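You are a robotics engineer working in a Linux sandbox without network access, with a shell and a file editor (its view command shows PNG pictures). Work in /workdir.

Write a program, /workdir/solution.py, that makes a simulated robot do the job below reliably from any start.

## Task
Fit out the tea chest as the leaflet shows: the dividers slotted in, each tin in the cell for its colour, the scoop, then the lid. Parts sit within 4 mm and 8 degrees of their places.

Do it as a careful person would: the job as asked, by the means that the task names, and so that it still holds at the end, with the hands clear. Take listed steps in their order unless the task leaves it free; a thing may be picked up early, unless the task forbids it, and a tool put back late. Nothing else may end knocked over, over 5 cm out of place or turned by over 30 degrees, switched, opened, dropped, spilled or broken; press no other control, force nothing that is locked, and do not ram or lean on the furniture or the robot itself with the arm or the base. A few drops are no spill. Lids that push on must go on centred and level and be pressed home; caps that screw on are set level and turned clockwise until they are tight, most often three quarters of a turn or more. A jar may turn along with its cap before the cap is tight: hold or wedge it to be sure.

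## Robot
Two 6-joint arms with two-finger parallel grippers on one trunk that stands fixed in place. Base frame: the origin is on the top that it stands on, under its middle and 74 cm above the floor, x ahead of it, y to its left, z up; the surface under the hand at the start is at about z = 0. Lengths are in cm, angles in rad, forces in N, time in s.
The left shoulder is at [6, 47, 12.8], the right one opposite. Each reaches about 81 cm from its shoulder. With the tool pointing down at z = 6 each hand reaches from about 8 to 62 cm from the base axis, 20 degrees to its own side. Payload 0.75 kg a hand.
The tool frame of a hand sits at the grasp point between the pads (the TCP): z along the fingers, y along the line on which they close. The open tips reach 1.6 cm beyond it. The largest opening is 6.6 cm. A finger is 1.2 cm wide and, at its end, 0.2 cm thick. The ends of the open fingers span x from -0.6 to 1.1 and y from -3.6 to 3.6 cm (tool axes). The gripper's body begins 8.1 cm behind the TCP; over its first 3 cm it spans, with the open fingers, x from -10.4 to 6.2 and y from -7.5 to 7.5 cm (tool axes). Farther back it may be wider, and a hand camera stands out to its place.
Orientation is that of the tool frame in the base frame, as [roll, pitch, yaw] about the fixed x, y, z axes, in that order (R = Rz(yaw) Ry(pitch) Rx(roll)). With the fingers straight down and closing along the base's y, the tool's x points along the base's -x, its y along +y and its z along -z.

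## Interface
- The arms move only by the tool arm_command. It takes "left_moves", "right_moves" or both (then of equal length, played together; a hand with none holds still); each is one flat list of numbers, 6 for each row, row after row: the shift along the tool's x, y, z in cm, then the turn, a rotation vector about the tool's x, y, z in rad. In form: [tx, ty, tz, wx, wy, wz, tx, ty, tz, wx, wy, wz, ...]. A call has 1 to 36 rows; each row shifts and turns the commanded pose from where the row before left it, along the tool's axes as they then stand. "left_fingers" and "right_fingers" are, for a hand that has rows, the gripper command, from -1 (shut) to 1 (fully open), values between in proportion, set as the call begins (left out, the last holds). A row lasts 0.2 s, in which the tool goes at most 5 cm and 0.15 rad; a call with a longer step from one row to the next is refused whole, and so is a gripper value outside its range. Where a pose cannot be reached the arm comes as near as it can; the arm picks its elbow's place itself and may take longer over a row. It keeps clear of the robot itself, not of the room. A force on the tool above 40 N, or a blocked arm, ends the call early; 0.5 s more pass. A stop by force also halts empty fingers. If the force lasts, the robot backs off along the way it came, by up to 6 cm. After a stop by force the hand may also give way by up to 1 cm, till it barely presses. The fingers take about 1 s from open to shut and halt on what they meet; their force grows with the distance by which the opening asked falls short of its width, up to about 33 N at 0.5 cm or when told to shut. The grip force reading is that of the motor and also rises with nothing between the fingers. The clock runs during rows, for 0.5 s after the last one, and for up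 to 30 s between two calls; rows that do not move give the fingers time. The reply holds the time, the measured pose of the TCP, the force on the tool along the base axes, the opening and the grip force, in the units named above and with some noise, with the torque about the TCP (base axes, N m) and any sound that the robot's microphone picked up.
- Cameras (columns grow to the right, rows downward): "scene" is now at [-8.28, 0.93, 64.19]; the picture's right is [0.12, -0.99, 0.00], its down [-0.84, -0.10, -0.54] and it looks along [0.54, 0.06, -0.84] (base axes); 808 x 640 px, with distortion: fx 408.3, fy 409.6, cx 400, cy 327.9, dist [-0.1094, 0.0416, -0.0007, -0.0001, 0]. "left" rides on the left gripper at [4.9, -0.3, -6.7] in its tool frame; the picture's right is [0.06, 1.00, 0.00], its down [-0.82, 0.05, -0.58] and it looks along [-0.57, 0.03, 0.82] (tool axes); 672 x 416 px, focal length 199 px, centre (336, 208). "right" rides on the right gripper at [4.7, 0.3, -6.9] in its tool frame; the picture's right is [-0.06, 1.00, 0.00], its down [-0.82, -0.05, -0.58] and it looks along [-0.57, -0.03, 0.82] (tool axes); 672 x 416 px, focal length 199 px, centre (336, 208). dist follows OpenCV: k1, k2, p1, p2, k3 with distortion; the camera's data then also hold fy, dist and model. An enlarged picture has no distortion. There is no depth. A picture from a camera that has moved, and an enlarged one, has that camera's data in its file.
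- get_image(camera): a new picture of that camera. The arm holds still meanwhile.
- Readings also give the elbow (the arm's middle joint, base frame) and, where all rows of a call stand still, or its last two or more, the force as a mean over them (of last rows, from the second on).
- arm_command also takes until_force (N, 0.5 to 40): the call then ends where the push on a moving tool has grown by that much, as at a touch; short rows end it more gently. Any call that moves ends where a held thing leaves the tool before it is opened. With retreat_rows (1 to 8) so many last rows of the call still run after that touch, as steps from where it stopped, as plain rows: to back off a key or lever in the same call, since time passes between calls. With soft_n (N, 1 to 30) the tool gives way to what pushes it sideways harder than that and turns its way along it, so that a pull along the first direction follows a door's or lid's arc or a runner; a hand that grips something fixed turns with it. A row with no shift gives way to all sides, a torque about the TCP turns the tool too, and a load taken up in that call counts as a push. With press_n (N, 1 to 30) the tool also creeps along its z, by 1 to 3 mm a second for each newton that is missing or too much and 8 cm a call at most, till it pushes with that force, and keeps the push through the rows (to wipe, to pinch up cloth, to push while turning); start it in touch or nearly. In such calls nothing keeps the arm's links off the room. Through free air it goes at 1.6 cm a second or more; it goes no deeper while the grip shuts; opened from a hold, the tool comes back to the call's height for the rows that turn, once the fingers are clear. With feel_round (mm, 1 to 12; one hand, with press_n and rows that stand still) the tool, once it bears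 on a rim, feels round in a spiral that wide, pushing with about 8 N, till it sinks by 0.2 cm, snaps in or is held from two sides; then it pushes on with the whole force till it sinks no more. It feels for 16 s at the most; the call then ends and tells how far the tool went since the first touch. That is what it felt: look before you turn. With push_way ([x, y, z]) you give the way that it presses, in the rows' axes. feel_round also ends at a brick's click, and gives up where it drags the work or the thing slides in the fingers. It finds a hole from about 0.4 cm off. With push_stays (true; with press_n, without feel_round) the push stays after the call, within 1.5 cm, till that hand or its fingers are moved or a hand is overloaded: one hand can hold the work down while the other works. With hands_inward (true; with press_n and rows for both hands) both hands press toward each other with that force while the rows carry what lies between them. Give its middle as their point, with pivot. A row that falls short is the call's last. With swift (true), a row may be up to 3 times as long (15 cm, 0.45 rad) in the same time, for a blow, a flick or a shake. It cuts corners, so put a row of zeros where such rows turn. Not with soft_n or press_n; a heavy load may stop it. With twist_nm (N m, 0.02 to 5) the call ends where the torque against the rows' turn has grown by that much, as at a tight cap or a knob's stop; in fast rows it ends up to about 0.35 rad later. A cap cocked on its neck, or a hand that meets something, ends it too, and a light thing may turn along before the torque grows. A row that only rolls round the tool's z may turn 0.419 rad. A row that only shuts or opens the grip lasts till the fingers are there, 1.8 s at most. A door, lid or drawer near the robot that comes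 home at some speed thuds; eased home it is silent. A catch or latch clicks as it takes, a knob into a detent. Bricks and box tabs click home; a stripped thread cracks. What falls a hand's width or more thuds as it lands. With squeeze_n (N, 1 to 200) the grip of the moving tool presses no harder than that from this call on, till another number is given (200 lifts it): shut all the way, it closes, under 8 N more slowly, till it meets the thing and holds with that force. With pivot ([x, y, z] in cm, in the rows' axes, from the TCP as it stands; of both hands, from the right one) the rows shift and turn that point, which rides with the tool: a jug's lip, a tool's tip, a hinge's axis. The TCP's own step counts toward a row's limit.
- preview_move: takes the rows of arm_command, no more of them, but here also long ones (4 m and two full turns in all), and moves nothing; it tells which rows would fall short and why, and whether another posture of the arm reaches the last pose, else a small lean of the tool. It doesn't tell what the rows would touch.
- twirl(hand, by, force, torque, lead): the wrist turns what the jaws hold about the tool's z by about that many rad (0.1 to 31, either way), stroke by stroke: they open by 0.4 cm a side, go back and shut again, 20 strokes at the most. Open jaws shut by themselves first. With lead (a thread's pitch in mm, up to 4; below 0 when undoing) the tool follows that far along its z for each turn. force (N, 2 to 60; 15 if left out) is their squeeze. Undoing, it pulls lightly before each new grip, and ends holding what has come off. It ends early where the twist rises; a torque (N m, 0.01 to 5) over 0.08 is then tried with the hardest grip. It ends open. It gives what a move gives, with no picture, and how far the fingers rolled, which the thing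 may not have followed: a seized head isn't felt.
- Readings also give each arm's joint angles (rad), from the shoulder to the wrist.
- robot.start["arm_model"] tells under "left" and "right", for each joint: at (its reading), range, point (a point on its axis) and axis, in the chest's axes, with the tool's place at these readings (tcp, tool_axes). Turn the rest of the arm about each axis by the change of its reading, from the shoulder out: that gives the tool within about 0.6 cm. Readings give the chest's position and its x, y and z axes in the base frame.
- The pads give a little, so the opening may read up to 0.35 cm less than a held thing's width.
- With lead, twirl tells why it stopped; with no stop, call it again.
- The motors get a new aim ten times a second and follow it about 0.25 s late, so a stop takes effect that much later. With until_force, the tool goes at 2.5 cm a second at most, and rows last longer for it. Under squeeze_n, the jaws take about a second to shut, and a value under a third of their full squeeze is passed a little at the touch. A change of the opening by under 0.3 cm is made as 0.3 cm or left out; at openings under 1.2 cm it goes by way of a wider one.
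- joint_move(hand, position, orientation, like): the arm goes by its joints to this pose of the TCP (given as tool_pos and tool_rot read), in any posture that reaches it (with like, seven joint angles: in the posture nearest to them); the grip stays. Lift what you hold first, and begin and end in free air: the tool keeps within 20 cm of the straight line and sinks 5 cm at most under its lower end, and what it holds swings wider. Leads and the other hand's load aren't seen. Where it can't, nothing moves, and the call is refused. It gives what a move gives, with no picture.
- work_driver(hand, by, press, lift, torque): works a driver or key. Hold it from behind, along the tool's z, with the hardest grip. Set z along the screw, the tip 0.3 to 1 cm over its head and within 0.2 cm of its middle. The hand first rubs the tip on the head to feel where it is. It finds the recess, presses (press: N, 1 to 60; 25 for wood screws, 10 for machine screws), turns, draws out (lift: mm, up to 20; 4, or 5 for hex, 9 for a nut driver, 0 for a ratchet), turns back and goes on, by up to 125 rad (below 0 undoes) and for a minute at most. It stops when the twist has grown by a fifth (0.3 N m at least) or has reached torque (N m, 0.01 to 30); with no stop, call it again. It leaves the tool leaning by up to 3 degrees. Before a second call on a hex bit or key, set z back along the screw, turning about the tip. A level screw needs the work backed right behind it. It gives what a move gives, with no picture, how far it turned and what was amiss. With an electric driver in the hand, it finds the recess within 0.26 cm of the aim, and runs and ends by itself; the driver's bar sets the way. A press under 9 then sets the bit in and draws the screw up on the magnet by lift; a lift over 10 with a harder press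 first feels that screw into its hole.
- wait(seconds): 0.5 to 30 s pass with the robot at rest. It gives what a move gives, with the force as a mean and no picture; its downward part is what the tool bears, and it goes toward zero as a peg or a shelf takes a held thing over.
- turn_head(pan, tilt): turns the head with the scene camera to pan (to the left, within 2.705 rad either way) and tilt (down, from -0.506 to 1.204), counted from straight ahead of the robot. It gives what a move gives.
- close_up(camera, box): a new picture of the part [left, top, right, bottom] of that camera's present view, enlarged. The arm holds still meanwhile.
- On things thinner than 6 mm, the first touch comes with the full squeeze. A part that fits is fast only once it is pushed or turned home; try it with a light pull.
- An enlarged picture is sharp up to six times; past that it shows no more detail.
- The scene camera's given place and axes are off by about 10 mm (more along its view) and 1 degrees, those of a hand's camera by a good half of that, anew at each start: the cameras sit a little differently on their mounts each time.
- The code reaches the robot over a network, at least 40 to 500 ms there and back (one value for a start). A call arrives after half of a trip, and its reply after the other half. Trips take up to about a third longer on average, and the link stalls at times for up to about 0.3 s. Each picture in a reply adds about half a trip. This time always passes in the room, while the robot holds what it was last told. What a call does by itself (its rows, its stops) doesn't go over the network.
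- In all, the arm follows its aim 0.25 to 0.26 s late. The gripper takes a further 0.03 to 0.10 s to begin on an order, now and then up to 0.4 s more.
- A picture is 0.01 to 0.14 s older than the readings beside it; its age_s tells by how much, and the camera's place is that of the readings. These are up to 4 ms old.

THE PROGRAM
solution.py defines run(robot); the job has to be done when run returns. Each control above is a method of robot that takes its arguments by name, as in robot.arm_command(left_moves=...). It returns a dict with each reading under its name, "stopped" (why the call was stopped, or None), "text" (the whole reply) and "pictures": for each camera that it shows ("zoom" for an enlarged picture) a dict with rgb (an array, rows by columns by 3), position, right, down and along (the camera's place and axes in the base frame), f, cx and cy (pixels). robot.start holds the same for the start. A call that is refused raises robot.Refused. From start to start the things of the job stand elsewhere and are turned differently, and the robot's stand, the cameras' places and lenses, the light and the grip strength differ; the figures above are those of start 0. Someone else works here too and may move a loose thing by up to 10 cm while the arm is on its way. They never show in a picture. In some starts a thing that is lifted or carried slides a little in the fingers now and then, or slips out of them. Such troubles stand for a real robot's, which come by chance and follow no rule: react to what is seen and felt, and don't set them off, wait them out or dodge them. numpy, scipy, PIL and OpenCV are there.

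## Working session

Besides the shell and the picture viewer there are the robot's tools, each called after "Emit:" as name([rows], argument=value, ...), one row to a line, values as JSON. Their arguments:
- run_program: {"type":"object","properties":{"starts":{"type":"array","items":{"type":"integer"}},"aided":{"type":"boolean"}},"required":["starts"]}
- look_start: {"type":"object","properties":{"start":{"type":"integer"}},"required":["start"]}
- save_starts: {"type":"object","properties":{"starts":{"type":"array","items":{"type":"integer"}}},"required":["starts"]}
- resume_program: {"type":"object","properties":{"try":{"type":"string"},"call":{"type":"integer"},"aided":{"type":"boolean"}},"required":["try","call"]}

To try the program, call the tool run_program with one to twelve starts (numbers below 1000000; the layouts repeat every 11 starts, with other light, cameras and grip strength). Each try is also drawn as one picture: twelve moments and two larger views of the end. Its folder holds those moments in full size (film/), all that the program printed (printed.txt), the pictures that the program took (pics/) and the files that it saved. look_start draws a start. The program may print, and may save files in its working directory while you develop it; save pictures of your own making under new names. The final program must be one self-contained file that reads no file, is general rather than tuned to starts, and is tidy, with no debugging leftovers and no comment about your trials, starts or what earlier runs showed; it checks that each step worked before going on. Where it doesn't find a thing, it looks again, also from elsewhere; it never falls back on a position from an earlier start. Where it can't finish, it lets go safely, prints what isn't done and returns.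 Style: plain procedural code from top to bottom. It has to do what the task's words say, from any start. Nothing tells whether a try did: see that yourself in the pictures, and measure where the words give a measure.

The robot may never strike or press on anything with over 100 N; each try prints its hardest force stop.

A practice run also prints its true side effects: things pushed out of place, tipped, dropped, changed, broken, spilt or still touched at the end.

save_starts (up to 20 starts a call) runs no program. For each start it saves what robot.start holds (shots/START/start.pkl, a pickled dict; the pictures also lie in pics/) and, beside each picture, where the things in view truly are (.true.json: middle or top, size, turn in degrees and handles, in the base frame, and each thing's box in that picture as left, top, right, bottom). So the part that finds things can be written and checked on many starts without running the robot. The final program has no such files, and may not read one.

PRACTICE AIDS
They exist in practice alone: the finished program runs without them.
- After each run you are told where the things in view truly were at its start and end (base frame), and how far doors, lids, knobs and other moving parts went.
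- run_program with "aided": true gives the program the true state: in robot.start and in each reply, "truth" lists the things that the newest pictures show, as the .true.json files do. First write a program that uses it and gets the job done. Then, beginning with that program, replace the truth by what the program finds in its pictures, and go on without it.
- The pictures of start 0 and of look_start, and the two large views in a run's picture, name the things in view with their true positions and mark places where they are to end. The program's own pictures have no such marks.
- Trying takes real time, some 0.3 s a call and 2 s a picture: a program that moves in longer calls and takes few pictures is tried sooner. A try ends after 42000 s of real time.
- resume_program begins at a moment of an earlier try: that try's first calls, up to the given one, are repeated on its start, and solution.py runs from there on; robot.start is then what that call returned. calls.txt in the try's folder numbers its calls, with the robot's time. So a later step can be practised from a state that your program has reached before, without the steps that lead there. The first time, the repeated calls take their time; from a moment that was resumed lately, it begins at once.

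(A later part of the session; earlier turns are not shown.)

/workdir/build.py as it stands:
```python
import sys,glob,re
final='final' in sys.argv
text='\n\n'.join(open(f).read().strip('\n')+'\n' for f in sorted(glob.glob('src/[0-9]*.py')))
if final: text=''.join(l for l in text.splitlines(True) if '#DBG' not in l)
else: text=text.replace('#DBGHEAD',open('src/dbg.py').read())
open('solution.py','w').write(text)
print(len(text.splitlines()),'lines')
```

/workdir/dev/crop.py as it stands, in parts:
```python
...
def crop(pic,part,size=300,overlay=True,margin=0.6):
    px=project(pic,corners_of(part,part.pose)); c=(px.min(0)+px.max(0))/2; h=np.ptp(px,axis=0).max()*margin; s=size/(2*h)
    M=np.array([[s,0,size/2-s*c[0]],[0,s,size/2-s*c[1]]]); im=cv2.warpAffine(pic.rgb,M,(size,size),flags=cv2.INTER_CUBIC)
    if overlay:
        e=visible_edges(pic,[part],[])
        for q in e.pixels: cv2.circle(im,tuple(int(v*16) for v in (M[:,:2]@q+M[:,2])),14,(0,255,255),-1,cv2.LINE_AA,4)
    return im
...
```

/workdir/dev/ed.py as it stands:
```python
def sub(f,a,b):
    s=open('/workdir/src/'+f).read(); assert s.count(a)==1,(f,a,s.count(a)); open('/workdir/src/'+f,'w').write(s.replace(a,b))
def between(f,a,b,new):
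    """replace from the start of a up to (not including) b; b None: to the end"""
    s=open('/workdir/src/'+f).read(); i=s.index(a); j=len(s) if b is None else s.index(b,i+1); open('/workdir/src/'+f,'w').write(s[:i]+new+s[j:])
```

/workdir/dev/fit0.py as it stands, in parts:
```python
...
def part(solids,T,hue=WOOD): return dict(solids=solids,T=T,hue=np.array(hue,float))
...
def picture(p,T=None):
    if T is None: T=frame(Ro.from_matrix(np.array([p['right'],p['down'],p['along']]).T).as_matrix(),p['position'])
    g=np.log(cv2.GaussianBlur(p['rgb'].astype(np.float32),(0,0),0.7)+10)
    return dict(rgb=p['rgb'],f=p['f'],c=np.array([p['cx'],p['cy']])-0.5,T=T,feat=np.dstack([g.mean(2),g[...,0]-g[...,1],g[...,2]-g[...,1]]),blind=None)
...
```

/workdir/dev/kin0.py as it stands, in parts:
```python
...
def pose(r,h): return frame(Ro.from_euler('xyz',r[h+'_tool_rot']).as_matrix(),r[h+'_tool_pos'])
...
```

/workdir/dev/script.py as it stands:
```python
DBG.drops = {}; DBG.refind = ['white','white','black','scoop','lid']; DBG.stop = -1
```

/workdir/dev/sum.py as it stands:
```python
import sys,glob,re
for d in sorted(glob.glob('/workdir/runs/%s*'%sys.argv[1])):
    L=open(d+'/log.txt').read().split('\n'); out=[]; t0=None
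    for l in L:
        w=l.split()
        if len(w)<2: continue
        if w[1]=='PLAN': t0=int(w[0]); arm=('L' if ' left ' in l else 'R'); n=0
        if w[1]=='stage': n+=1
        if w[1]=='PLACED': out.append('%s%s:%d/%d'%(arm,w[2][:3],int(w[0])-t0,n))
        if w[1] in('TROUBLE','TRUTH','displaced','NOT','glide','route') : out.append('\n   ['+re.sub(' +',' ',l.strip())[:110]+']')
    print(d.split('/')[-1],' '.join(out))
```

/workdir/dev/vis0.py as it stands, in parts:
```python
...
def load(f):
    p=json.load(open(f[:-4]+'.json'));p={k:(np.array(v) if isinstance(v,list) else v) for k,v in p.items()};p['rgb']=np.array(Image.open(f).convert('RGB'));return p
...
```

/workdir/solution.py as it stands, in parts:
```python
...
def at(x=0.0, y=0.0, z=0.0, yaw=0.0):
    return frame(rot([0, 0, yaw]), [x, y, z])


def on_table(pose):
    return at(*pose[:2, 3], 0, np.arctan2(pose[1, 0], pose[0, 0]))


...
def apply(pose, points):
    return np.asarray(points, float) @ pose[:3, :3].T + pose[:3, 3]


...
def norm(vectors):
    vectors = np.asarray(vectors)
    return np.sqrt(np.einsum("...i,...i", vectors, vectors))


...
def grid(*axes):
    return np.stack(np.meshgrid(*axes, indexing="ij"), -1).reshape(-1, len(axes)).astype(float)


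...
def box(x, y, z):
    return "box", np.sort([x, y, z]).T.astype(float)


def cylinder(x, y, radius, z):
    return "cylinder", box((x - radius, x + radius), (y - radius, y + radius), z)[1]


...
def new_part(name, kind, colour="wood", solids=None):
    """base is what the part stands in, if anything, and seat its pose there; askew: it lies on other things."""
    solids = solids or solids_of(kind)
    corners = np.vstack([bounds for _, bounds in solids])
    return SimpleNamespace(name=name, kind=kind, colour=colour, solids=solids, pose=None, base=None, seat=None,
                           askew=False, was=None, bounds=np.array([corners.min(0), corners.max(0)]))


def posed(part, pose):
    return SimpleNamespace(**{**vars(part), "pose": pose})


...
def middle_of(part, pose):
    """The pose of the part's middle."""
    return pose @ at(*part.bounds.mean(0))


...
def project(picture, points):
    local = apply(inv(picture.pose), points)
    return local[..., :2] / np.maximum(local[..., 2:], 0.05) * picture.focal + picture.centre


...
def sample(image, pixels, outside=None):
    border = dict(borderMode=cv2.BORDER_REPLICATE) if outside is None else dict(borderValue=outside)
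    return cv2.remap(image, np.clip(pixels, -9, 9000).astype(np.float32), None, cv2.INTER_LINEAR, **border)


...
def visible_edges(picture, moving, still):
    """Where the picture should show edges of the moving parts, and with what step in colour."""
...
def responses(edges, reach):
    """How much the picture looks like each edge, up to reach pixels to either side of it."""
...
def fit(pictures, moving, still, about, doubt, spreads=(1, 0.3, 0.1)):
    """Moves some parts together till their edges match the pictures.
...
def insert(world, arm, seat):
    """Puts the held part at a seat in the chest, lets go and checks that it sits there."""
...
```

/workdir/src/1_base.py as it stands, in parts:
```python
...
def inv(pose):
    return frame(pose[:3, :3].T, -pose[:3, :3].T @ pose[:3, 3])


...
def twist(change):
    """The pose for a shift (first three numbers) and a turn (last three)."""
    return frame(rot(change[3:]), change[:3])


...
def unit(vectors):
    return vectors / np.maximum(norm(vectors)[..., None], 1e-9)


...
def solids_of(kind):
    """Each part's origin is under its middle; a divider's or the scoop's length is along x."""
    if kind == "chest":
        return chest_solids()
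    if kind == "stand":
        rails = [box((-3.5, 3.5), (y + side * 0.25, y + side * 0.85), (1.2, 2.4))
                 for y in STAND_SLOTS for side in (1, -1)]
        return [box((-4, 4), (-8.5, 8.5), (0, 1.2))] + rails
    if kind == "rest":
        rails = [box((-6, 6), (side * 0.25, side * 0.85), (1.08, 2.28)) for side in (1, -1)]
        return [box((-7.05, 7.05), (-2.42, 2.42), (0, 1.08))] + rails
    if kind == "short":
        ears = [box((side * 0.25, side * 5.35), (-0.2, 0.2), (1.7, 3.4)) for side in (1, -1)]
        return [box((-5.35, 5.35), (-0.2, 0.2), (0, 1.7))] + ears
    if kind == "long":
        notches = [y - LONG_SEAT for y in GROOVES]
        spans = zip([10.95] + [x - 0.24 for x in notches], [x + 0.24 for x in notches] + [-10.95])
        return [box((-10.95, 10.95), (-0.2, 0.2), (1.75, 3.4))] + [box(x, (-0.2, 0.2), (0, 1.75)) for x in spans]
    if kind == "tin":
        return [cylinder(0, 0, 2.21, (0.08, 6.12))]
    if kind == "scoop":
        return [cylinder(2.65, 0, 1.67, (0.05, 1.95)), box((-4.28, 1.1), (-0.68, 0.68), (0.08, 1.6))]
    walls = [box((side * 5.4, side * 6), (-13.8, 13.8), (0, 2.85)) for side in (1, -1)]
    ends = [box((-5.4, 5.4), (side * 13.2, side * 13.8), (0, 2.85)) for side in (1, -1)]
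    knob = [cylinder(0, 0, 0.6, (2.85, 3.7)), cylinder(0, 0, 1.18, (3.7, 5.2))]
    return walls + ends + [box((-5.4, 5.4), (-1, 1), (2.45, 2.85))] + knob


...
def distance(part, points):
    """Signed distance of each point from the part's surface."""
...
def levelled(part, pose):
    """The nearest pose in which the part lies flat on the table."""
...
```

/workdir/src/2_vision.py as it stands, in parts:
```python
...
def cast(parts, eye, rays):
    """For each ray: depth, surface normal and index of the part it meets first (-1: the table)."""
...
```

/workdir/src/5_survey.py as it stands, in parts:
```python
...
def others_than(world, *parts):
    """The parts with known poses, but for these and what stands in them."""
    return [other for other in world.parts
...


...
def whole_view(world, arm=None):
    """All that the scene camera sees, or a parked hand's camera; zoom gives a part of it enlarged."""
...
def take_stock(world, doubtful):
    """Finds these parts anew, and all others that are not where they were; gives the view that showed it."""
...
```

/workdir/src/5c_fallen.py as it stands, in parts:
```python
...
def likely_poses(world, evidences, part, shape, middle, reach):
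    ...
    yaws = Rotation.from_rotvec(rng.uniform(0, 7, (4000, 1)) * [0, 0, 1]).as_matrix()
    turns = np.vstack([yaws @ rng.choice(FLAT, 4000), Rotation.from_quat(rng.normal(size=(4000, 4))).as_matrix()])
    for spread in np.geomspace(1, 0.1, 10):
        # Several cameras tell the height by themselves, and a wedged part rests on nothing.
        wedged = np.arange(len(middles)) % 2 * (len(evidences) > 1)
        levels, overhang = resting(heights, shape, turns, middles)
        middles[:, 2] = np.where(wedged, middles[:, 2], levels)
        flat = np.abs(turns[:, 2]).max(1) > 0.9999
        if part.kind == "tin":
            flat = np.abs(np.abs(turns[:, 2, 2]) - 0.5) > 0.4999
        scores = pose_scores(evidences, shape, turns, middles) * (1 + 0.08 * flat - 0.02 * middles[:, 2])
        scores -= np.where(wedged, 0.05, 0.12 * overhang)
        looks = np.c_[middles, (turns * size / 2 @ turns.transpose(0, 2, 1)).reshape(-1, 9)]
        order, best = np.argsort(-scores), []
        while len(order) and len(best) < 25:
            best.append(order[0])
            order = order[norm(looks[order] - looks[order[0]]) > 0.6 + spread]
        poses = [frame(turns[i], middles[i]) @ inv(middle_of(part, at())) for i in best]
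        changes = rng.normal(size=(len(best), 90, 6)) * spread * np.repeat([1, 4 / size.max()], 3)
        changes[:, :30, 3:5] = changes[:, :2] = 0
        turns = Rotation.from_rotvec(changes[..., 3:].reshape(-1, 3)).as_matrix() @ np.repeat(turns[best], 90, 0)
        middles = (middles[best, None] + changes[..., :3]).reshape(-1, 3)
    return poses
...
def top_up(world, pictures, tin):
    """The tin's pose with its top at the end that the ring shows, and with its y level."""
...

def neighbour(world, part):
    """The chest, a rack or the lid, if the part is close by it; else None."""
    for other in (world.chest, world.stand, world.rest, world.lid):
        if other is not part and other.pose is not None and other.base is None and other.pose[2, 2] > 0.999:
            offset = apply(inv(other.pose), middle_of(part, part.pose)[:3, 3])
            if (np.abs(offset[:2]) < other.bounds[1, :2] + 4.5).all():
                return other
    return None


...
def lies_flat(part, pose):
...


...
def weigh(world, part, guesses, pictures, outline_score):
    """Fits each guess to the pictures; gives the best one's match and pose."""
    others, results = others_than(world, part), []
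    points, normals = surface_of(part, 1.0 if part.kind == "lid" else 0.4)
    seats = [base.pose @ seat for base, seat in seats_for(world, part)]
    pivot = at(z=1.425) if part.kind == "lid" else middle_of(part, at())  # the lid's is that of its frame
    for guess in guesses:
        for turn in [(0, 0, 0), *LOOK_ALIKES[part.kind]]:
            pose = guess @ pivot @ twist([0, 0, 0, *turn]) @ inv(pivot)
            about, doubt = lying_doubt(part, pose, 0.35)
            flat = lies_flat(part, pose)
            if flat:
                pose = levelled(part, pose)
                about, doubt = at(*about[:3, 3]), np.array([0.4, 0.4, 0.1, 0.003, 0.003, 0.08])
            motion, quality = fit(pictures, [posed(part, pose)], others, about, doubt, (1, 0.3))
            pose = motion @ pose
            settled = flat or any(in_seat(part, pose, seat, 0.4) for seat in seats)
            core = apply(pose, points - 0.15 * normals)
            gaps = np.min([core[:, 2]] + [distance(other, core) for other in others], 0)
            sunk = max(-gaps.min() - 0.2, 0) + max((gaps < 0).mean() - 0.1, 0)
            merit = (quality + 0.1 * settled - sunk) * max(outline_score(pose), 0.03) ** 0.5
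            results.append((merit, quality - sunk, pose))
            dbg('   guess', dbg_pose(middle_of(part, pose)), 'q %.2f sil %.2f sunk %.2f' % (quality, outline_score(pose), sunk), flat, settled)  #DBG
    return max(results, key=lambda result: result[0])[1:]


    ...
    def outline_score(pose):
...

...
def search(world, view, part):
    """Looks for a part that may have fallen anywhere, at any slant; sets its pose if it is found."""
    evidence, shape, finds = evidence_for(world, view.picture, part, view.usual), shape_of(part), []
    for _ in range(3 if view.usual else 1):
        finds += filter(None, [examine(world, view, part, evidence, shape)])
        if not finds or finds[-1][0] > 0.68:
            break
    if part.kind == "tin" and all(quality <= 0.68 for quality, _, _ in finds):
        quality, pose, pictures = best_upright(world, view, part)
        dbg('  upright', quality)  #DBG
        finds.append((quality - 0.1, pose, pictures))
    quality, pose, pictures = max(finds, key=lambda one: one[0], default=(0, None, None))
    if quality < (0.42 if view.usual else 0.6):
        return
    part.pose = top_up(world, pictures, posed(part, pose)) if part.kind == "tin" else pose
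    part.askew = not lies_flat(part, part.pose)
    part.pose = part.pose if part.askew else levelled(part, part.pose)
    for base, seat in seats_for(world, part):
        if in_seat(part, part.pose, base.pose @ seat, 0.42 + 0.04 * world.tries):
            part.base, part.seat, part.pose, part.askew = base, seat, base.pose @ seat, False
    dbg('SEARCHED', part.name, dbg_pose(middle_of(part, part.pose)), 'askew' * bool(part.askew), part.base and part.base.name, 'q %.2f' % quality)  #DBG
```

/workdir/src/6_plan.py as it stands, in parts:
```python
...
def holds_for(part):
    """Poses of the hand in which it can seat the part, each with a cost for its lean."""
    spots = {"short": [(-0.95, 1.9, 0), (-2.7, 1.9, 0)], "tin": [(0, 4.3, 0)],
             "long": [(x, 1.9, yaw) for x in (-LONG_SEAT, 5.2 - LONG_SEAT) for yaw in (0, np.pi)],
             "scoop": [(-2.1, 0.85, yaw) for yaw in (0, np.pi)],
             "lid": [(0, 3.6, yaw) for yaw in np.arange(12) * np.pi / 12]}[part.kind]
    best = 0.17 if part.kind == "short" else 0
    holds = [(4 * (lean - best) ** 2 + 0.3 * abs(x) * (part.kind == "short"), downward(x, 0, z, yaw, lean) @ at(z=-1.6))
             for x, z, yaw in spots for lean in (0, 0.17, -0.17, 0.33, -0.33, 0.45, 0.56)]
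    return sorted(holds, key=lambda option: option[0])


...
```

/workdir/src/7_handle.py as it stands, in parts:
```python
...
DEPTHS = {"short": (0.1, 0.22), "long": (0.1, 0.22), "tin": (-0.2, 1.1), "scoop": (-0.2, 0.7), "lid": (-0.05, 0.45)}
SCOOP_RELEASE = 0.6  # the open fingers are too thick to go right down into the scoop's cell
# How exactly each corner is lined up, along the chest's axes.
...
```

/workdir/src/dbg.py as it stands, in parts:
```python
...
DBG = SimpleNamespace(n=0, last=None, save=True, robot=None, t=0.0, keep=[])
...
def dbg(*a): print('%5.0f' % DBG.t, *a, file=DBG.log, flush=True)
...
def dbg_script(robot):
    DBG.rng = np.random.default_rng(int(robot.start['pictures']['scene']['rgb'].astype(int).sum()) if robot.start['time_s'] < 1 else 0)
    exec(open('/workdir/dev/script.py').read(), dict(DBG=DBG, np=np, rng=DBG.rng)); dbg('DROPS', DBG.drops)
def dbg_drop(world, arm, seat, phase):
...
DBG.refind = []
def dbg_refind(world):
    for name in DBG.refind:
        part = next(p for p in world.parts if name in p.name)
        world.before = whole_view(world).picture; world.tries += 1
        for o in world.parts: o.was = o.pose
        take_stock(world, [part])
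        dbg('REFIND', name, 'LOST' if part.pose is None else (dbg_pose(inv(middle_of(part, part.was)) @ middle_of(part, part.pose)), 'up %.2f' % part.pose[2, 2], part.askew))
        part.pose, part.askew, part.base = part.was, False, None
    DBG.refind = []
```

```bash
cd /workdir && for d in runs/038*; do echo $d; grep "REFIND\|rings\|upright\|SEARCHED" $d/log.txt | sed 's/  */ /g; s/SEARCHED.*q /q /' | cut -c1-110 | tr '\n' ' ' | sed 's/False)/False)\n/g; s/True)/True)\n/g'; done
```

```text
runs/038_start59
 84 upright 0.6972477064220184  84 rings [0.59 0. ] axis [0. 0. 1.]  84 q 0.60  84 REFIND white ('(0.15 0.10 -0.08 | 0.0 0.0 180.0)', 'up 1.00', False)
  84 upright 0.7064220183486238  84 rings [0.59 0. ] axis [0. 0. 1.]  84 q 0.61  84 REFIND white ('(0.15 0.10 -0.08 | 0.0 0.0 180.0)', 'up 1.00', False)
  84 rings [0.79 0.02] axis [0. 0. 1.]  84 q 0.84  84 REFIND black ('(-0.01 -0.01 -0.08 | 0.0 0.0 68.6)', 'up 1.00', False)
  84 q 0.80  84 REFIND scoop ('(0.03 -0.02 -0.05 | 180.0 0.0 0.3)', 'up -1.00', False)
  84 q 0.94  84 REFIND lid ('(0.01 -0.00 0.00 | -0.0 0.0 180.0)', 'up 1.00', False)
 runs/038_start64
 72 upright 0.7846153846153846  72 rings [0.72 0. ] axis [0. 0. 1.]  72 q 0.68  72 REFIND white ('(0.19 0.08 -0.08 | 0.0 0.0 180.0)', 'up 1.00', False)
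  72 upright 0.7923076923076923  72 rings [0.73 0. ] axis [0. 0. 1.]  72 q 0.69  72 REFIND white ('(0.19 0.08 -0.08 | 0.0 0.0 180.0)', 'up 1.00', False)
  72 rings [0.01 0.8 ] axis [-0. -0. -1.]  72 q 0.77  72 REFIND black ('(0.01 -0.00 -0.08 | 0.0 0.0 51.8)', 'up 1.00', False)
  72 q 0.86  72 REFIND scoop ('(0.05 0.02 -0.05 | 180.0 0.0 -0.5)', 'up -1.00', False)
  72 q 0.95  72 REFIND lid ('(0.00 -0.00 0.00 | 0.0 0.0 180.0)', 'up 1.00', False)
 runs/038_start65
 73 upright 0.6239316239316239  73 rings [0. 0.] axis [ 0.39 0.47 -0.79]  73 q 0.68  73 REFIND white ('(0.76 0.88 0.70 | -0.0 37.8 -129.3)', 'up 0.79', True)
  73 upright 0.6581196581196581  73 rings [0. 0.] axis [-0.44 -0.45 0.78]  73 q 0.57  73 REFIND white ('(0.88 0.92 0.66 | -0.0 39.2 -134.7)', 'up 0.78', True)
  73 upright 0.7603305785123967  73 rings [0.68 0.01] axis [0. 0. 1.]  73 q 0.66  73 REFIND black ('(0.00 0.00 -0.08 | 0.0 0.0 180.0)', 'up 1.00', False)
  73 q 0.92  73 REFIND scoop ('(0.05 0.01 -0.05 | 180.0 0.0 -0.4)', 'up -1.00', False)
  73 q 0.96  73 REFIND lid ('(-0.01 -0.00 0.00 | 0.0 0.0 -0.0)', 'up 1.00', False)
 
```

```bash
cd /workdir && for d in runs/038*; do awk '/CASE .* scoop/{p=1} p&&/REFIND/{exit} p' $d/log.txt | grep guess | sort -t q -k2 -r | awk '{print}' | sed 's/  */ /g' | sort -k11 -n -r | head -4; grep "CASE .* scoop" $d/log.txt | cut -c1-30; done; python3 - <<'EOF'
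import pickle,sys,numpy as np,cv2,glob
sys.path.insert(0,'/workdir')
import solution as S
row=[]
for d in sorted(glob.glob('runs/038*'))+sorted(glob.glob('runs/02[3-9]*')):
  for f in sorted(glob.glob(d+'/case*.pkl')):
    try: c=pickle.load(open(f,'rb')); world,view,part,truth=pickle.loads(c[0])
    except Exception as e: continue
    if part.kind!='scoop' or len(c)<3 or c[1] is None: continue
    pic=c[1][-1]; pose=c[2]
    p=S.project(pic,S.middle_of(part,pose)[:3,3]); r=6*pic.focal/S.norm(pic.pose[:3,3]-pose[:3,3])
    M=np.array([[130/r,0,130-p[0]*130/r],[0,130/r,130-p[1]*130/r]])
    im=cv2.warpAffine(pic.rgb,M,(260,260),flags=cv2.INTER_CUBIC)
    cv2.putText(im,'%s:%s up%.1f t%s'%(d[5:8]+d[-2:],f[-6:-4],pose[2,2],truth[0]['tilt'] if truth else '?'),(2,14),0,0.5,(255,255,0),1); row.append(im)
print(len(row)); row=row[:12]
while len(row)%4: row.append(row[0]*0)
cv2.imwrite('/tmp/f.png',np.vstack([np.hstack(row[i:i+4]) for i in range(0,len(row),4)])[...,::-1])
EOF
```

```text
 84 guess (43.34 -36.28 0.91 | -180.0 -0.0 -48.4) q 0.80 sil 0.96 sunk 0.00 True True
 84 guess (43.34 -36.25 0.93 | 0.0 0.0 -48.8) q 0.75 sil 0.93 sunk 0.00 True True
 84 guess (43.36 -36.27 0.90 | -0.0 0.0 -48.7) q 0.74 sil 0.93 sunk 0.00 True True
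 84 guess (43.25 -36.22 0.99 | -180.0 -0.0 -48.4) q 0.74 sil 0.95 sunk 0.00 True True
   84 CASE 8 scoop [('(43.35 -
 72 guess (45.96 -14.82 0.90 | 180.0 -0.0 -5.3) q 0.86 sil 1.04 sunk 0.00 True True
 72 guess (45.92 -14.81 0.94 | 180.0 -0.0 -5.3) q 0.83 sil 1.04 sunk 0.00 True True
 72 guess (45.65 -14.74 1.18 | 179.4 -1.1 -5.3) q 0.75 sil 1.04 sunk 0.00 False False
 72 guess (45.93 -14.84 0.92 | 0.0 -0.0 -5.0) q 0.73 sil 1.03 sunk 0.00 True True
   72 CASE 8 scoop [('(46.01 -
 73 guess (45.55 -10.84 0.89 | 180.0 0.0 -2.9) q 0.92 sil 0.98 sunk 0.00 True True
 73 guess (45.50 -10.82 0.95 | 180.0 0.0 -2.9) q 0.88 sil 0.98 sunk 0.00 True True
 73 guess (45.52 -10.85 0.93 | -0.0 0.0 -2.5) q 0.84 sil 0.96 sunk 0.00 True True
 73 guess (45.55 -10.85 0.89 | 0.0 0.0 -2.7) q 0.78 sil 0.96 sunk 0.00 True True
   73 CASE 10 scoop [('(45.35 
4
```

View /tmp/f.png

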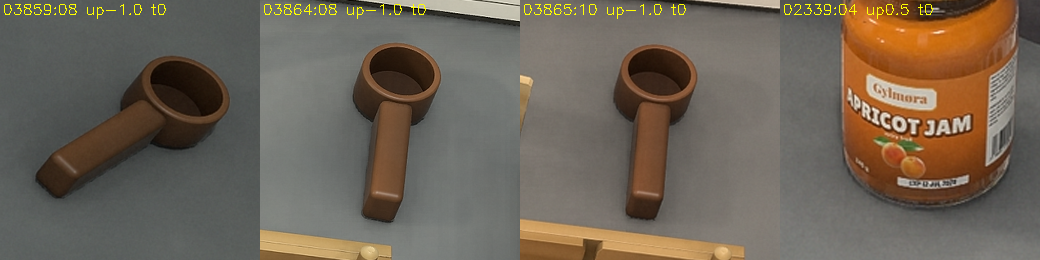

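```bash
cd /workdir && cat > /tmp/s.py <<'EOF'
import pickle,sys,numpy as np,cv2,glob
sys.path.insert(0,'/workdir')
import solution as S
from solution import *
cases=[]
for f in ('runs/038_start59/case08.pkl','runs/038_start64/case08.pkl','runs/038_start65/case10.pkl'):
    c=pickle.load(open(f,'rb')); world,view,part,truth=pickle.loads(c[0]); cases.append((world,c[1],on_table(c[2] @ at(z=1))))
if __name__=='__main__':
  for z0 in (0.08,0.4):
    for z1 in (1.6,1.75,1.9,2.0):
        out=[]
        for world,pics,pose in cases:
            p=posed(new_part('scoop','scoop','brown',[cylinder(2.65,0,1.67,(0.05,1.95)),box((-4.28,1.1),(-0.66,0.66),(z0,z1))]),pose)
            m,q=fit(pics,[p],[],pose,np.array([.3,.3,.05,.003,.003,.05]),(1,.3))
            e=visible_edges(pics[0],[posed(p,m@pose)],[]); out.append('%.2f/%.3f'%(q,responses(e,4)[:,4].mean()))
        print(z0,z1,out)
  row=[]
  for world,pics,pose in cases:
    p=posed(new_part('scoop','scoop','brown',[cylinder(2.65,0,1.67,(0.05,1.95)),box((-4.28,1.1),(-0.66,0.66),(0.08,1.9))]),pose)
    m,q=fit(pics,[p],[],pose,np.array([.3,.3,.05,.003,.003,.05]),(1,.3)); pic=pics[0]; pose=m@pose
    rr=np.arange(0.8,1.75,0.1); r,a=grid(rr,np.arange(24)*np.pi/12).T
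    t=sample(pic.tones,project(pic,apply(pose,np.c_[2.65+r*np.cos(a),r*np.sin(a),0*a+1.95])).reshape(len(rr),24,2))[...,0]
    print(np.median(t[7]-t,1).round(2))
    c=project(pic,middle_of(p,pose)[:3,3]); r=5*pic.focal/norm(pic.pose[:3,3]-pose[:3,3]); k=170/r
    im=cv2.warpAffine(pic.rgb,np.array([[k,0,170-c[0]*k],[0,k,170-c[1]*k]]),(340,340),flags=cv2.INTER_CUBIC)
    for q in visible_edges(pic,[posed(p,pose)],[]).pixels: cv2.circle(im,tuple(((q-c)*k+170).round().astype(int).tolist()),1,(0,255,0),-1)
    row.append(im)
  cv2.imwrite('/tmp/f.png',np.hstack(row)[...,::-1])
EOF
python3 /tmp/s.py
```

```text
0.08 1.6 ['0.71/0.637', '0.81/0.667', '0.81/0.675']
0.08 1.75 ['0.78/0.651', '0.85/0.661', '0.84/0.673']
0.08 1.9 ['0.85/0.626', '0.85/0.641', '0.85/0.660']
0.08 2.0 ['0.79/0.608', '0.84/0.631', '0.86/0.657']
0.4 1.6 ['0.57/0.600', '0.72/0.638', '0.82/0.670']
0.4 1.75 ['0.71/0.623', '0.87/0.657', '0.85/0.675']
0.4 1.9 ['0.76/0.615', '0.82/0.639', '0.83/0.653']
0.4 2.0 ['0.83/0.607', '0.84/0.639', '0.84/0.663']
[ 0.89  0.87  0.85  0.82  0.77  0.75  0.43  0.    0.01 -0.05]
[0.94 0.92 0.92 0.89 0.9  0.84 0.47 0.   0.03 0.  ]
[ 0.97  0.93  0.92  0.87  0.84  0.82  0.39  0.    0.02 -0.04]
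```

View /tmp/f.png

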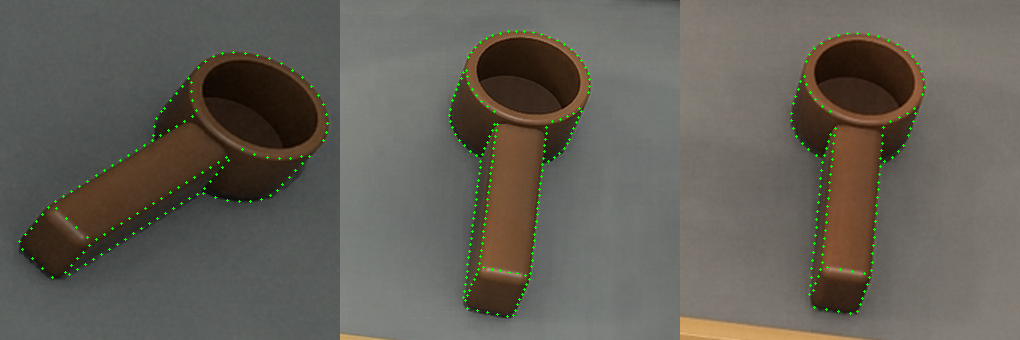

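```bash
cd /workdir && python3 - <<'EOF'
import sys; sys.path.insert(0,'/workdir/dev')
from ed import *
sub('1_base.py','''(-0.68, 0.68), (0.08, 1.6))''','''(-0.66, 0.66), (0.08, 1.75))''')
sub('6_plan.py','''"scoop": [(-2.1, 0.85, yaw)''','''"scoop": [(-2.1, 1.0, yaw)''')
sub('7_handle.py','''SCOOP_RELEASE = 0.6''','''SCOOP_RELEASE = 0.45''')
sub('5c_fallen.py','''def neighbour(world, part):''','''def hollowness(world, picture, scoop):
    """How plainly a picture shows the bowl's dark inside to open toward the scoop's top (above 0) or away from it."""
    eye, bowl = picture.pose[:3, 3], scoop.pose @ at(2.65, 0, 1)
    facing = unit(apply(inv(bowl), eye))[2]
    radii, angles, heights = grid((1.53, 0.9), np.arange(24) * np.pi / 12, (0.95 * np.sign(facing),)).T
    points = apply(bowl, np.c_[radii * np.cos(angles), radii * np.sin(angles), heights])
    pixels = project(picture, points).reshape(2, 24, 2)
    seen = cast([scoop] + others_than(world), eye, unit(points - eye))[2].reshape(2, 24) == 0
    rim, inside = sample(picture.tones, pixels)[:, (seen & (sample(picture.blind, pixels, 1) == 0)).all(0), 0]
    return facing * (np.median(rim - inside) - 0.17) if len(rim) > 6 else 0.0


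def bowl_up(world, pictures, scoop):
    """The scoop's pose with its top at the side to which the bowl opens."""
    turn = np.pi * (sum(hollowness(world, picture, scoop) for picture in pictures) + 0.03 * scoop.pose[2, 2] < 0)
    dbg('  hollow', np.array([hollowness(world, picture, scoop) for picture in pictures]), scoop.pose[2, 2])  #DBG
    return middle_of(scoop, scoop.pose) @ twist([0, 0, 0, turn, 0, 0]) @ inv(middle_of(scoop, at()))


def neighbour(world, part):''')
sub('5c_fallen.py','''    part.pose = top_up(world, pictures, posed(part, pose)) if part.kind == "tin" else pose
    part.askew = not lies_flat(part, part.pose)
    part.pose = part.pose if part.askew else levelled(part, part.pose)
''','''    if part.kind == "tin":
        pose = top_up(world, pictures, posed(part, pose))
    if part.kind == "scoop":
        pose = bowl_up(world, pictures, posed(part, pose))
    part.askew = not lies_flat(part, pose)
    part.pose = pose if part.askew else levelled(part, pose)
''')
sub('5c_fallen.py','''            gaps = np.min([core[:, 2]] + [distance(other, core) for other in others], 0)
            sunk = max(-gaps.min() - 0.2, 0) + max((gaps < 0).mean() - 0.1, 0)
            merit = (quality + 0.1 * settled - sunk) * max(outline_score(pose), 0.03) ** 0.5
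            results.append((merit, quality - sunk, pose))
''','''            beside = np.min([distance(other, core) for other in others], 0)
            gaps = np.minimum(core[:, 2], beside)
            sunk = max(-gaps.min() - 0.2, 0) + max((gaps < 0).mean() - 0.1, 0)
            afloat = not settled and min(beside.min(), *(distance(one, core).min() for one in world.fixtures)) > 1
            quality -= sunk + 0.3 * (afloat and part.kind != "scoop")  # on its side the scoop slants by itself
            results.append(((quality + 0.1 * settled) * max(outline_score(pose), 0.03) ** 0.5, quality, pose))
''')
s=open('src/dbg.py').read(); i=s.index('def dbg_refind')
s=s[:i]+'''def dbg_refind(world):
    for name in DBG.refind:
        part = next(p for p in world.parts if name in p.name); keep = [dict(vars(o)) for o in world.parts]
        world.before = whole_view(world).picture; world.tries = 1
        for o in world.parts: o.was = o.pose
        take_stock(world, [part])
        d = part.pose is None or inv(middle_of(part, part.was)) @ middle_of(part, part.pose)
        dbg('REFIND', name, 'LOST' if part.pose is None else '%.1f yaw %.0f up %.2f' % (norm(d[:3, 3]), np.degrees(np.arctan2(d[1, 0], d[0, 0])) * (part.kind != 'tin'), part.pose[2, 2]), 'ASKEW' * bool(part.askew), part.base.name if part.base else '')
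        for o, k in zip(world.parts, keep): vars(o).update(k)
    DBG.refind = []
'''
open('src/dbg.py','w').write(s)
EOF
echo "DBG.drops = {}; DBG.refind = ['white','black','scoop','lid','stand','rest','short','long','chest','yellow','red','green','orange','purple','blue']" > dev/script.py; python3 build.py
```

```text
2385 lines
```

```bash
cd /workdir && python3 - <<'EOF'
import sys; sys.path.insert(0,'/workdir/dev')
from ed import *
sub('5c_fallen.py','''            afloat = not settled and min(beside.min(), *(distance(one, core).min() for one in world.fixtures)) > 1
            quality -= sunk + 0.3 * (afloat and part.kind != "scoop")  # on its side the scoop slants by itself
''','''            leans = min(beside.min(), *(distance(one, core).min() for one in world.fixtures)) < 1
            borne = leans or lies_flat(part, pose) or part.kind == "scoop"  # on its side the scoop slants by itself
            quality -= sunk + 0.3 * (not borne)
''')
EOF
python3 build.py
```

```text
2386 lines
```

Emit:
run_program(starts=[65,69,70], aided=true)

```text
start 65: the program ran to its end; ended at 1279 s after 872 calls; force stops 0; side effects: none; picture: runs/039_start65/film.png
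truly, at the start (base frame, cm): short divider middle [44.0, -25.2, 2.9], turned -19.0 degrees; short divider middle [42.5, -29.4, 2.9], turned -19.0 degrees; short divider middle [41.1, -33.5, 2.9], turned -19.0 degrees; short divider middle [39.7, -37.7, 2.9], turned -19.0 degrees; long divider middle [46.0, 5.8, 2.9], turned -99.0 degrees; black tea tin middle [27.0, 21.1, 3.1], turned 26.0 degrees; green tea tin middle [23.1, 44.0, 3.1], turned -73.0 degrees; red tea tin middle [11.9, 4.3, 3.1], turned -117.0 degrees; yellow tea tin middle [40.3, 23.6, 3.1], turned -58.0 degrees; blue tea tin middle [50.5, 29.8, 3.1], turned -85.0 degrees; white tea tin middle [20.7, 32.8, 3.1], turned 88.0 degrees; purple tea tin middle [58.9, 30.1, 3.1], turned -150.0 degrees; orange tea tin middle [37.8, 40.3, 3.1], turned -60.0 degrees; tea scoop middle [45.4, -10.8, 1.0], turned -93.0 degrees; chest lid middle [18.7, -27.1, 2.7], turned 0.0 degrees; tea chest middle [30.5, 0.0, 3.0], turned -90.0 degrees
truly, at the end (base frame, cm): short divider middle [30.6, -7.8, 2.7], turned 0.0 degrees; short divider middle [30.6, -2.6, 2.7], turned 0.0 degrees; short divider middle [30.6, 2.6, 2.7], turned 0.0 degrees; short divider middle [30.6, 7.8, 2.7], turned 0.0 degrees; long divider middle [30.6, 2.2, 2.7], turned -90.0 degrees; black tea tin middle [33.2, 10.5, 4.1], turned 26.0 degrees; green tea tin middle [33.1, 5.2, 4.1], turned -102.0 degrees; red tea tin middle [33.3, -0.1, 4.1], turned -101.0 degrees; yellow tea tin middle [33.2, -5.1, 4.1], turned -58.0 degrees; blue tea tin middle [28.0, 10.5, 4.1], turned -118.0 degrees; white tea tin middle [27.9, 5.1, 4.1], turned 87.0 degrees; purple tea tin middle [28.0, -0.1, 4.1], turned 179.0 degrees; orange tea tin middle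 [28.0, -5.0, 4.1], turned -91.0 degrees; tea scoop middle [30.5, -10.5, 2.0], turned -88.0 degrees; chest lid middle [30.6, 0.0, 7.7], turned 90.0 degrees; divider stand middle [41.8, -31.6, 1.2], turned -111.0 degrees
trying again: stopped in row 6 (left hand): the held thing left the tool; the commanded pose is now the measured one
the orange tin has slipped out of the fingers

start 69: the program ran to its end; ended at 1186 s after 830 calls; force stops 0; side effects: none; picture: runs/039_start69/film.png
truly, at the start (base frame, cm): short divider middle [47.9, -24.7, 2.9], turned -31.0 degrees; short divider middle [45.7, -28.5, 2.9], turned -31.0 degrees; short divider middle [43.4, -32.2, 2.9], turned -31.0 degrees; short divider middle [41.1, -36.0, 2.9], turned -31.0 degrees; long divider middle [44.3, -2.5, 2.9], turned -110.0 degrees; black tea tin middle [41.0, 33.8, 3.1], turned -142.0 degrees; green tea tin middle [20.3, 33.1, 3.1], turned -126.0 degrees; red tea tin middle [28.6, 36.2, 3.1], turned 77.0 degrees; yellow tea tin middle [10.1, 19.6, 3.1], turned 44.0 degrees; blue tea tin middle [24.6, 15.2, 3.1], turned -36.0 degrees; white tea tin middle [35.2, 23.4, 3.1], turned -37.0 degrees; purple tea tin middle [36.9, 14.9, 3.1], turned 13.0 degrees; orange tea tin middle [10.3, 7.4, 3.1], turned 148.0 degrees; tea scoop middle [16.6, -9.4, 1.0], turned -152.0 degrees; chest lid middle [24.9, -38.5, 2.7], turned -73.0 degrees; tea chest middle [30.5, -5.0, 3.0], turned -90.0 degrees
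truly, at the end (base frame, cm): short divider middle [30.5, -12.8, 2.7], turned 0.0 degrees; short divider middle [30.5, -7.6, 2.7], turned 0.0 degrees; short divider middle [30.5, -2.5, 2.7], turned 0.0 degrees; short divider middle [30.5, 2.7, 2.7], turned 0.0 degrees; long divider middle [30.5, -2.9, 2.7], turned -90.0 degrees; black tea tin middle [33.1, 5.4, 4.1], turned -172.0 degrees; green tea tin middle [33.2, 0.0, 4.1], turned -125.0 degrees; red tea tin middle [33.1, -4.9, 4.1], turned 58.0 degrees; yellow tea tin middle [33.3, -10.1, 4.1], turned 78.0 degrees; blue tea tin middle [27.8, 5.5, 4.1], turned -22.0 degrees; white tea tin middle [27.9, 0.2, 4.1], turned -36.0 degrees; purple tea tin middle [27.9, -5.0, 4.1], turned 13.0 degrees; orange tea tin middle [28.0, -10.2, 4.1], turned 62.0 degrees; tea scoop middle [30.5, -15.3, 2.0], turned -86.0 degrees; chest lid middle [30.5, -5.1, 7.7], turned -90.0 degrees; divider stand middle [44.5, -30.4, 1.2], turned -123.0 degrees

start 70: the program ran to its end; ended at 1372 s after 947 calls; force stops 0; side effects: none; picture: runs/039_start70/film.png
truly, at the start (base frame, cm): short divider middle [44.5, -9.8, 2.9], turned 2.0 degrees; short divider middle [44.6, -14.2, 2.9], turned 2.0 degrees; short divider middle [44.8, -18.6, 2.9], turned 2.0 degrees; short divider middle [44.9, -23.0, 2.9], turned 2.0 degrees; long divider middle [45.2, 5.0, 2.9], turned -103.0 degrees; black tea tin middle [45.8, 48.1, 3.1], turned 53.0 degrees; green tea tin middle [42.2, 33.8, 3.1], turned 172.0 degrees; red tea tin middle [20.1, 29.6, 3.1], turned -162.0 degrees; yellow tea tin middle [10.5, 15.9, 3.1], turned -111.0 degrees; blue tea tin middle [25.3, 42.3, 3.1], turned -167.0 degrees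; white tea tin middle [56.2, 40.6, 3.1], turned -136.0 degrees; purple tea tin middle [36.2, 56.2, 3.1], turned 127.0 degrees; orange tea tin middle [32.7, 34.3, 3.1], turned 109.0 degrees; tea scoop middle [43.9, -36.0, 1.0], turned -139.0 degrees; chest lid middle [26.2, -20.6, 2.7], turned -108.0 degrees; tea chest middle [30.5, 10.0, 3.0], turned -90.0 degrees
truly, at the end (base frame, cm): short divider middle [30.5, 17.9, 2.7], turned 0.0 degrees; short divider middle [30.5, 12.7, 2.7], turned 0.0 degrees; short divider middle [30.5, 7.6, 2.7], turned 0.0 degrees; short divider middle [30.4, 2.3, 2.7], turned 0.0 degrees; long divider middle [30.5, 12.3, 2.7], turned -90.0 degrees; black tea tin middle [33.2, 20.5, 4.1], turned 9.0 degrees; green tea tin middle [33.2, 15.3, 4.1], turned 145.0 degrees; red tea tin middle [33.1, 10.0, 4.1], turned -162.0 degrees; yellow tea tin middle [33.2, 4.8, 4.1], turned -64.0 degrees; blue tea tin middle [27.7, 20.3, 4.1], turned 164.0 degrees; white tea tin middle [27.9, 15.3, 4.1], turned -179.0 degrees; purple tea tin middle [27.8, 10.1, 4.1], turned 69.0 degrees; orange tea tin middle [27.9, 5.2, 4.1], turned 111.0 degrees; tea scoop middle [30.5, -0.2, 2.0], turned -91.0 degrees; chest lid middle [30.5, 10.1, 7.7], turned 90.0 degrees; lid middle [66.0, 62.0, 10.0], turned -78.0 degrees
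```

```bash
cd /workdir && for d in runs/039*; do echo $d; grep "REFIND\|hollow" $d/log.txt | sed 's/^ *[0-9]* *//; s/REFIND//; s/  */ /g; s/yaw -*0 //' | tr '\n' ';'; echo;  awk '/PLAN scoop/{p=1} p&&/PLAN lid/{exit} p' $d/log.txt | grep "TINS\| gap \|seen error\|PLACED" | sed 's/bla.*pur/../; s/  */ /g' | cut -c1-150 | tail -n 8; done; python3 dev/sum.py 039 | grep -v displaced
```

```text
runs/039_start65
 white 0.1 up 1.00 ; black 0.1 up 1.00 ;hollow [-0.56] -0.9999999599376089; scoop 0.1 up 1.00 ; lid 0.0 yaw 180 up 1.00 ; stand 0.0 up 1.00 ; rest 0.0 up 1.00 ; short 0.0 up 1.00 stand; long 0.2 up 1.00 rest; chest 0.0 up 1.00 ; yellow 0.1 up 1.00 ; red 0.1 up 1.00 ; green 0.3 up 1.00 ; orange 0.1 up 1.00 ; purple 0.1 up 1.00 ; blue 0.1 up 1.00 ;
 1198 seen error [-0.01 0.29 -0.07 0.06 0.1 -0.04] grip (-1.92 0.06 2.43 | 179.9 -3.3 -178.3)
 1204 seen error [ 0.04 -0.07 -0.06 0.07 -0.14 -0.02] grip (-1.93 -0.02 2.47 | 180.0 -3.0 -177.9)
 1209 TINS lowered [30.5, 0.0] -90.0 .. 0.1 -0.1 | ora 0.1 -0.1 | SCOOP 0.0 -0.1
 1209 TINS hand (-2.07 -10.50 4.02 | -179.9 3.3 -178.0) [-0.3, 0.1, 1.1]
 1210 TINS opened [30.5, 0.0] -90.0 .. 0.1 -0.1 | ora 0.1 0.2 | SCOOP 0.0 -0.1
 1210 TINS hand (-2.08 -10.47 3.94 | 179.9 3.4 -178.1) [0.0, -0.3, 0.7]
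 1216 TINS scoop [30.5, 0.0] -90.0 .. 0.1 -0.1 | ora 0.1 0.2 | SCOOP 0.0 -0.1
 1216 PLACED scoop q 0.46 (0.00 -0.10 0.00 | -0.1 0.2 0.1)
runs/039_start69
 white 0.1 up 1.00 ; black 0.1 up 1.00 ;hollow [0.3] 0.9999997209160738; scoop 0.1 up 1.00 ; lid 0.0 up 1.00 ; stand 0.0 up 1.00 ; rest 0.0 up 1.00 ; short LOST ; long 0.2 up 1.00 rest; chest 0.0 up 1.00 ; yellow 0.7 up 1.00 ASKEW ; red 0.1 up 1.00 ; green 0.1 up 1.00 ; orange 0.1 up 1.00 ; purple 0.1 up 1.00 ; blue 0.1 up 1.00 ;
 1104 seen error [ 0.02 -0.01 -0.16 0.1 -0.21 -0.17] grip (1.99 0.19 2.85 | 180.0 0.1 3.9)
 1110 seen error [ 0.07 -0.04 -0.02 0.04 0.04 0.03] grip (1.96 0.16 2.84 | -180.0 0.3 3.3)
 1115 TINS lowered [30.5, -5.0] -90.0 .. -0.0 0.0 | ora 0.1 0.0 | SCOOP 0.0 0.1
 1115 TINS hand (-2.01 -10.36 4.48 | -179.8 0.2 3.9) [0.3, 0.0, 1.7]
 1117 TINS opened [30.5, -5.0] -90.0 .. -0.0 0.0 | ora 0.1 0.0 | SCOOP 0.0 0.1
 1117 TINS hand (-1.94 -10.36 4.50 | -179.7 0.2 3.9) [0.2, 1.1, 1.5]
 1122 TINS scoop [30.5, -5.0] -90.0 .. -0.0 0.0 | ora 0.1 0.0 | SCOOP 0.0 0.1
 1122 PLACED scoop q 0.51 (-0.05 0.03 -0.09 | -0.0 0.1 1.0)
runs/039_start70
 white 0.1 up 1.00 ; black 0.1 up 1.00 ;hollow [-0.47] -0.9999998699484052; scoop 0.1 up 1.00 ; lid 0.0 up 1.00 ; stand 0.0 up 1.00 ; rest 0.0 up 1.00 ; short 0.1 up 1.00 stand; long 0.2 up 1.00 rest; chest 0.0 up 1.00 ; yellow 0.3 up 1.00 ; red 0.2 up 1.00 ; green 0.1 up 1.00 ; orange 0.1 up 1.00 ; purple 0.1 up 1.00 ; blue 0.1 up 1.00 ;
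 1282 seen error [ 0.19 -0.13 -0.55 0.09 0.07 -0.04] grip (-2.07 -0.01 2.44 | 179.9 1.2 178.9)
 1288 seen error [-0.01 0.07 -0.05 0.03 -0.04 -0.09] grip (-2.11 0.05 2.44 | 179.9 1.0 179.6)
 1294 TINS lowered [30.5, 10.2] -90.0 .. -0.1 -0.1 | ora -0.0 0.0 | SCOOP 0.0 0.0
 1294 TINS hand (-1.99 -10.31 4.06 | 179.8 -1.3 179.1) [0.4, 0.3, 1.3]
 1296 TINS opened [30.5, 10.2] -90.0 .. -0.1 -0.1 | ora -0.0 0.2 | SCOOP 0.0 0.0
 1296 TINS hand (-1.99 -10.44 3.96 | 179.9 -1.3 178.9) [-1.6, -0.7, 1.6]
 1301 TINS scoop [30.5, 10.2] -90.0 .. -0.1 -0.1 | ora -0.0 0.2 | SCOOP 0.0 0.0
 1301 PLACED scoop q 0.52 (0.17 0.14 0.11 | -0.2 0.0 -0.2)
039_start65 
   [916 TROUBLE stopped in row 6 (left hand): the held thing left the tool; the commanded pose is now the measured] 
   [923 TRUTH orange tea tin [38.3, 41.3, 3.1] -70.0 0] Lora:62/2 Lpur:51/2 Lwhi:39/2 Lblu:44/2 Rsco:60/2 Rlid:47/1
039_start69 
039_start70 
   [602 TROUBLE again short divider [ 0.07 -0.01 -0.09 0.06 0.07 0.39]] Lsho:73/3 Rsho:44/2 Rsho:53/2 Llon:60/3 Lyel:45/2 Lred:44/2 Lgre:44/2 Lbla:44/2 Lora:42/2 Lpur:42/2 Lwhi:45/2 Lblu:43/2 Rsco:53/2 Rlid:52/1
```

```bash
cd /workdir && d=runs/039_start69; awk '/PLAN scoop/{p=1} p&&/PLAN lid/{exit} p' $d/log.txt | grep "fit .* scoop\|pick error\| gap" | sed 's/  */ /g' | cut -c1-120; awk '/CASE .* short/{p=1} p&&/REFIND/{exit} p' $d/log.txt | grep "CASE\|guess" | sed 's/  */ /g' | cut -c1-120 | head -8;  awk '/CASE .* yellow/{p=1} p&&/REFIND/{exit} p' $d/log.txt | grep "CASE\|guess" | sed 's/  */ /g' | cut -c1-120 | head; python3 - <<'EOF'
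import glob
from PIL import Image
fs=sorted(glob.glob('/workdir/runs/039_start69/f*_scoop.jpg'),key=lambda s:int(s.split('/f')[-1].split('_')[0]))
im=Image.open(fs[-2]); print(fs[-2],im.size); im=im.crop((150,0,im.width,520)); im.thumbnail((1500,500)); im.save('/tmp/f.png')
EOF
```

```text
 1078 fit 578 scoop q 0.87 n 69 [ 0.02 -0.03 0.27] [-0.01 -0. -0.79]
 1081 fit 579 scoop q 0.88 n 67 [-0.02 -0.02 -0.07] [-0. -0. 0.15]
 1081 pick error [0.1 0.03 0.08] [ 0.11 0.26 -0.04] at [16.36 -9.63] dz -0.19
 1084 gap 1.29 force 32.7 grip (2.07 -0.04 2.51 | -179.8 -0.3 0.5)
 1090 fit 583 scoop q 0.58 n 146 [-0.12 -0.07 0.05] [0.01 0.69 0.93]
 1094 fit 587 scoop q 0.51 n 146 [ 0.09 -0.02 -0.03] [0.01 0.19 0.33]
 1094 fit 588 scoop q 0.51 n 140 [0.1 0.06 0.13] [-0. 2.47 -0.73]
 1099 fit 592 scoop q 0.58 n 106 [-0.06 0.05 0.26] [ 0. -0.41 1.78]
 1104 fit 596 scoop q 0.65 n 115 [0. 0.06 0.07] [-0. -0.09 2. ]
 1110 fit 600 scoop q 0.67 n 117 [-0.03 -0. -0.01] [-0.01 0.16 0.39]
 1122 fit 604 scoop q 0.51 n 109 [-0.05 0.03 -0.09] [-0.04 0.13 0.98]
 70 CASE 7 short divider [('(42.70 -37.22 4.88 | -174.0 -42.3 144.0)', 0.01)]
 70 CASE 8 short divider [('(7.72 6.77 11.54 | -1.6 -73.4 -170.9)', 0.37)]
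 70 CASE 9 short divider [('(8.03 6.09 11.62 | 11.8 71.2 23.3)', 0.3)]
 70 CASE 10 short divider [('(41.37 -45.96 0.78 | 77.1 -0.9 141.0)', 0.71)]
 70 guess (41.29 -46.11 1.24 | 70.4 -1.2 141.6) q 0.21 sil 0.40 sunk 0.00 False False
 70 guess (41.45 -46.03 1.06 | -107.5 -2.4 142.2) q 0.32 sil 0.60 sunk 0.00 False False
 70 guess (41.91 -46.51 0.99 | 107.3 2.8 -38.8) q 0.31 sil 0.59 sunk 0.00 False False
 70 guess (41.78 -46.53 0.96 | -72.6 2.9 -39.3) q 0.30 sil 0.60 sunk 0.00 False False
 244 CASE 15 yellow tin [('(10.55 20.22 3.75 | 156.5 10.9 163.1)', 0.95)]
 244 guess (10.55 20.26 3.84 | 157.8 10.7 163.2) q 0.30 sil 0.93 sunk 0.00 False False
 244 guess (9.82 19.43 3.71 | 178.7 0.9 178.4) q 0.65 sil 0.69 sunk 0.00 False False
 244 guess (9.95 19.52 3.79 | -148.3 30.7 -88.2) q 0.14 sil 0.64 sunk 0.00 False False
 244 guess (9.89 19.53 3.87 | -40.0 16.8 160.0) q 0.16 sil 0.67 sunk 0.00 False False
 244 guess (9.80 19.41 3.77 | 178.5 0.3 158.2) q 0.66 sil 0.68 sunk 0.00 False False
 244 guess (9.96 20.30 3.76 | 27.0 -22.9 -33.3) q 0.03 sil 0.61 sunk 0.00 False False
 244 CASE 16 yellow tin [('(27.76 5.22 4.10 | 0.0 0.0 -0.4)', -0.58)]
 244 CASE 17 yellow tin [('(27.76 5.22 4.10 | 0.0 0.0 -0.4)', -0.58)]
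/workdir/runs/039_start69/f600_scoop.jpg (1344, 416)
```

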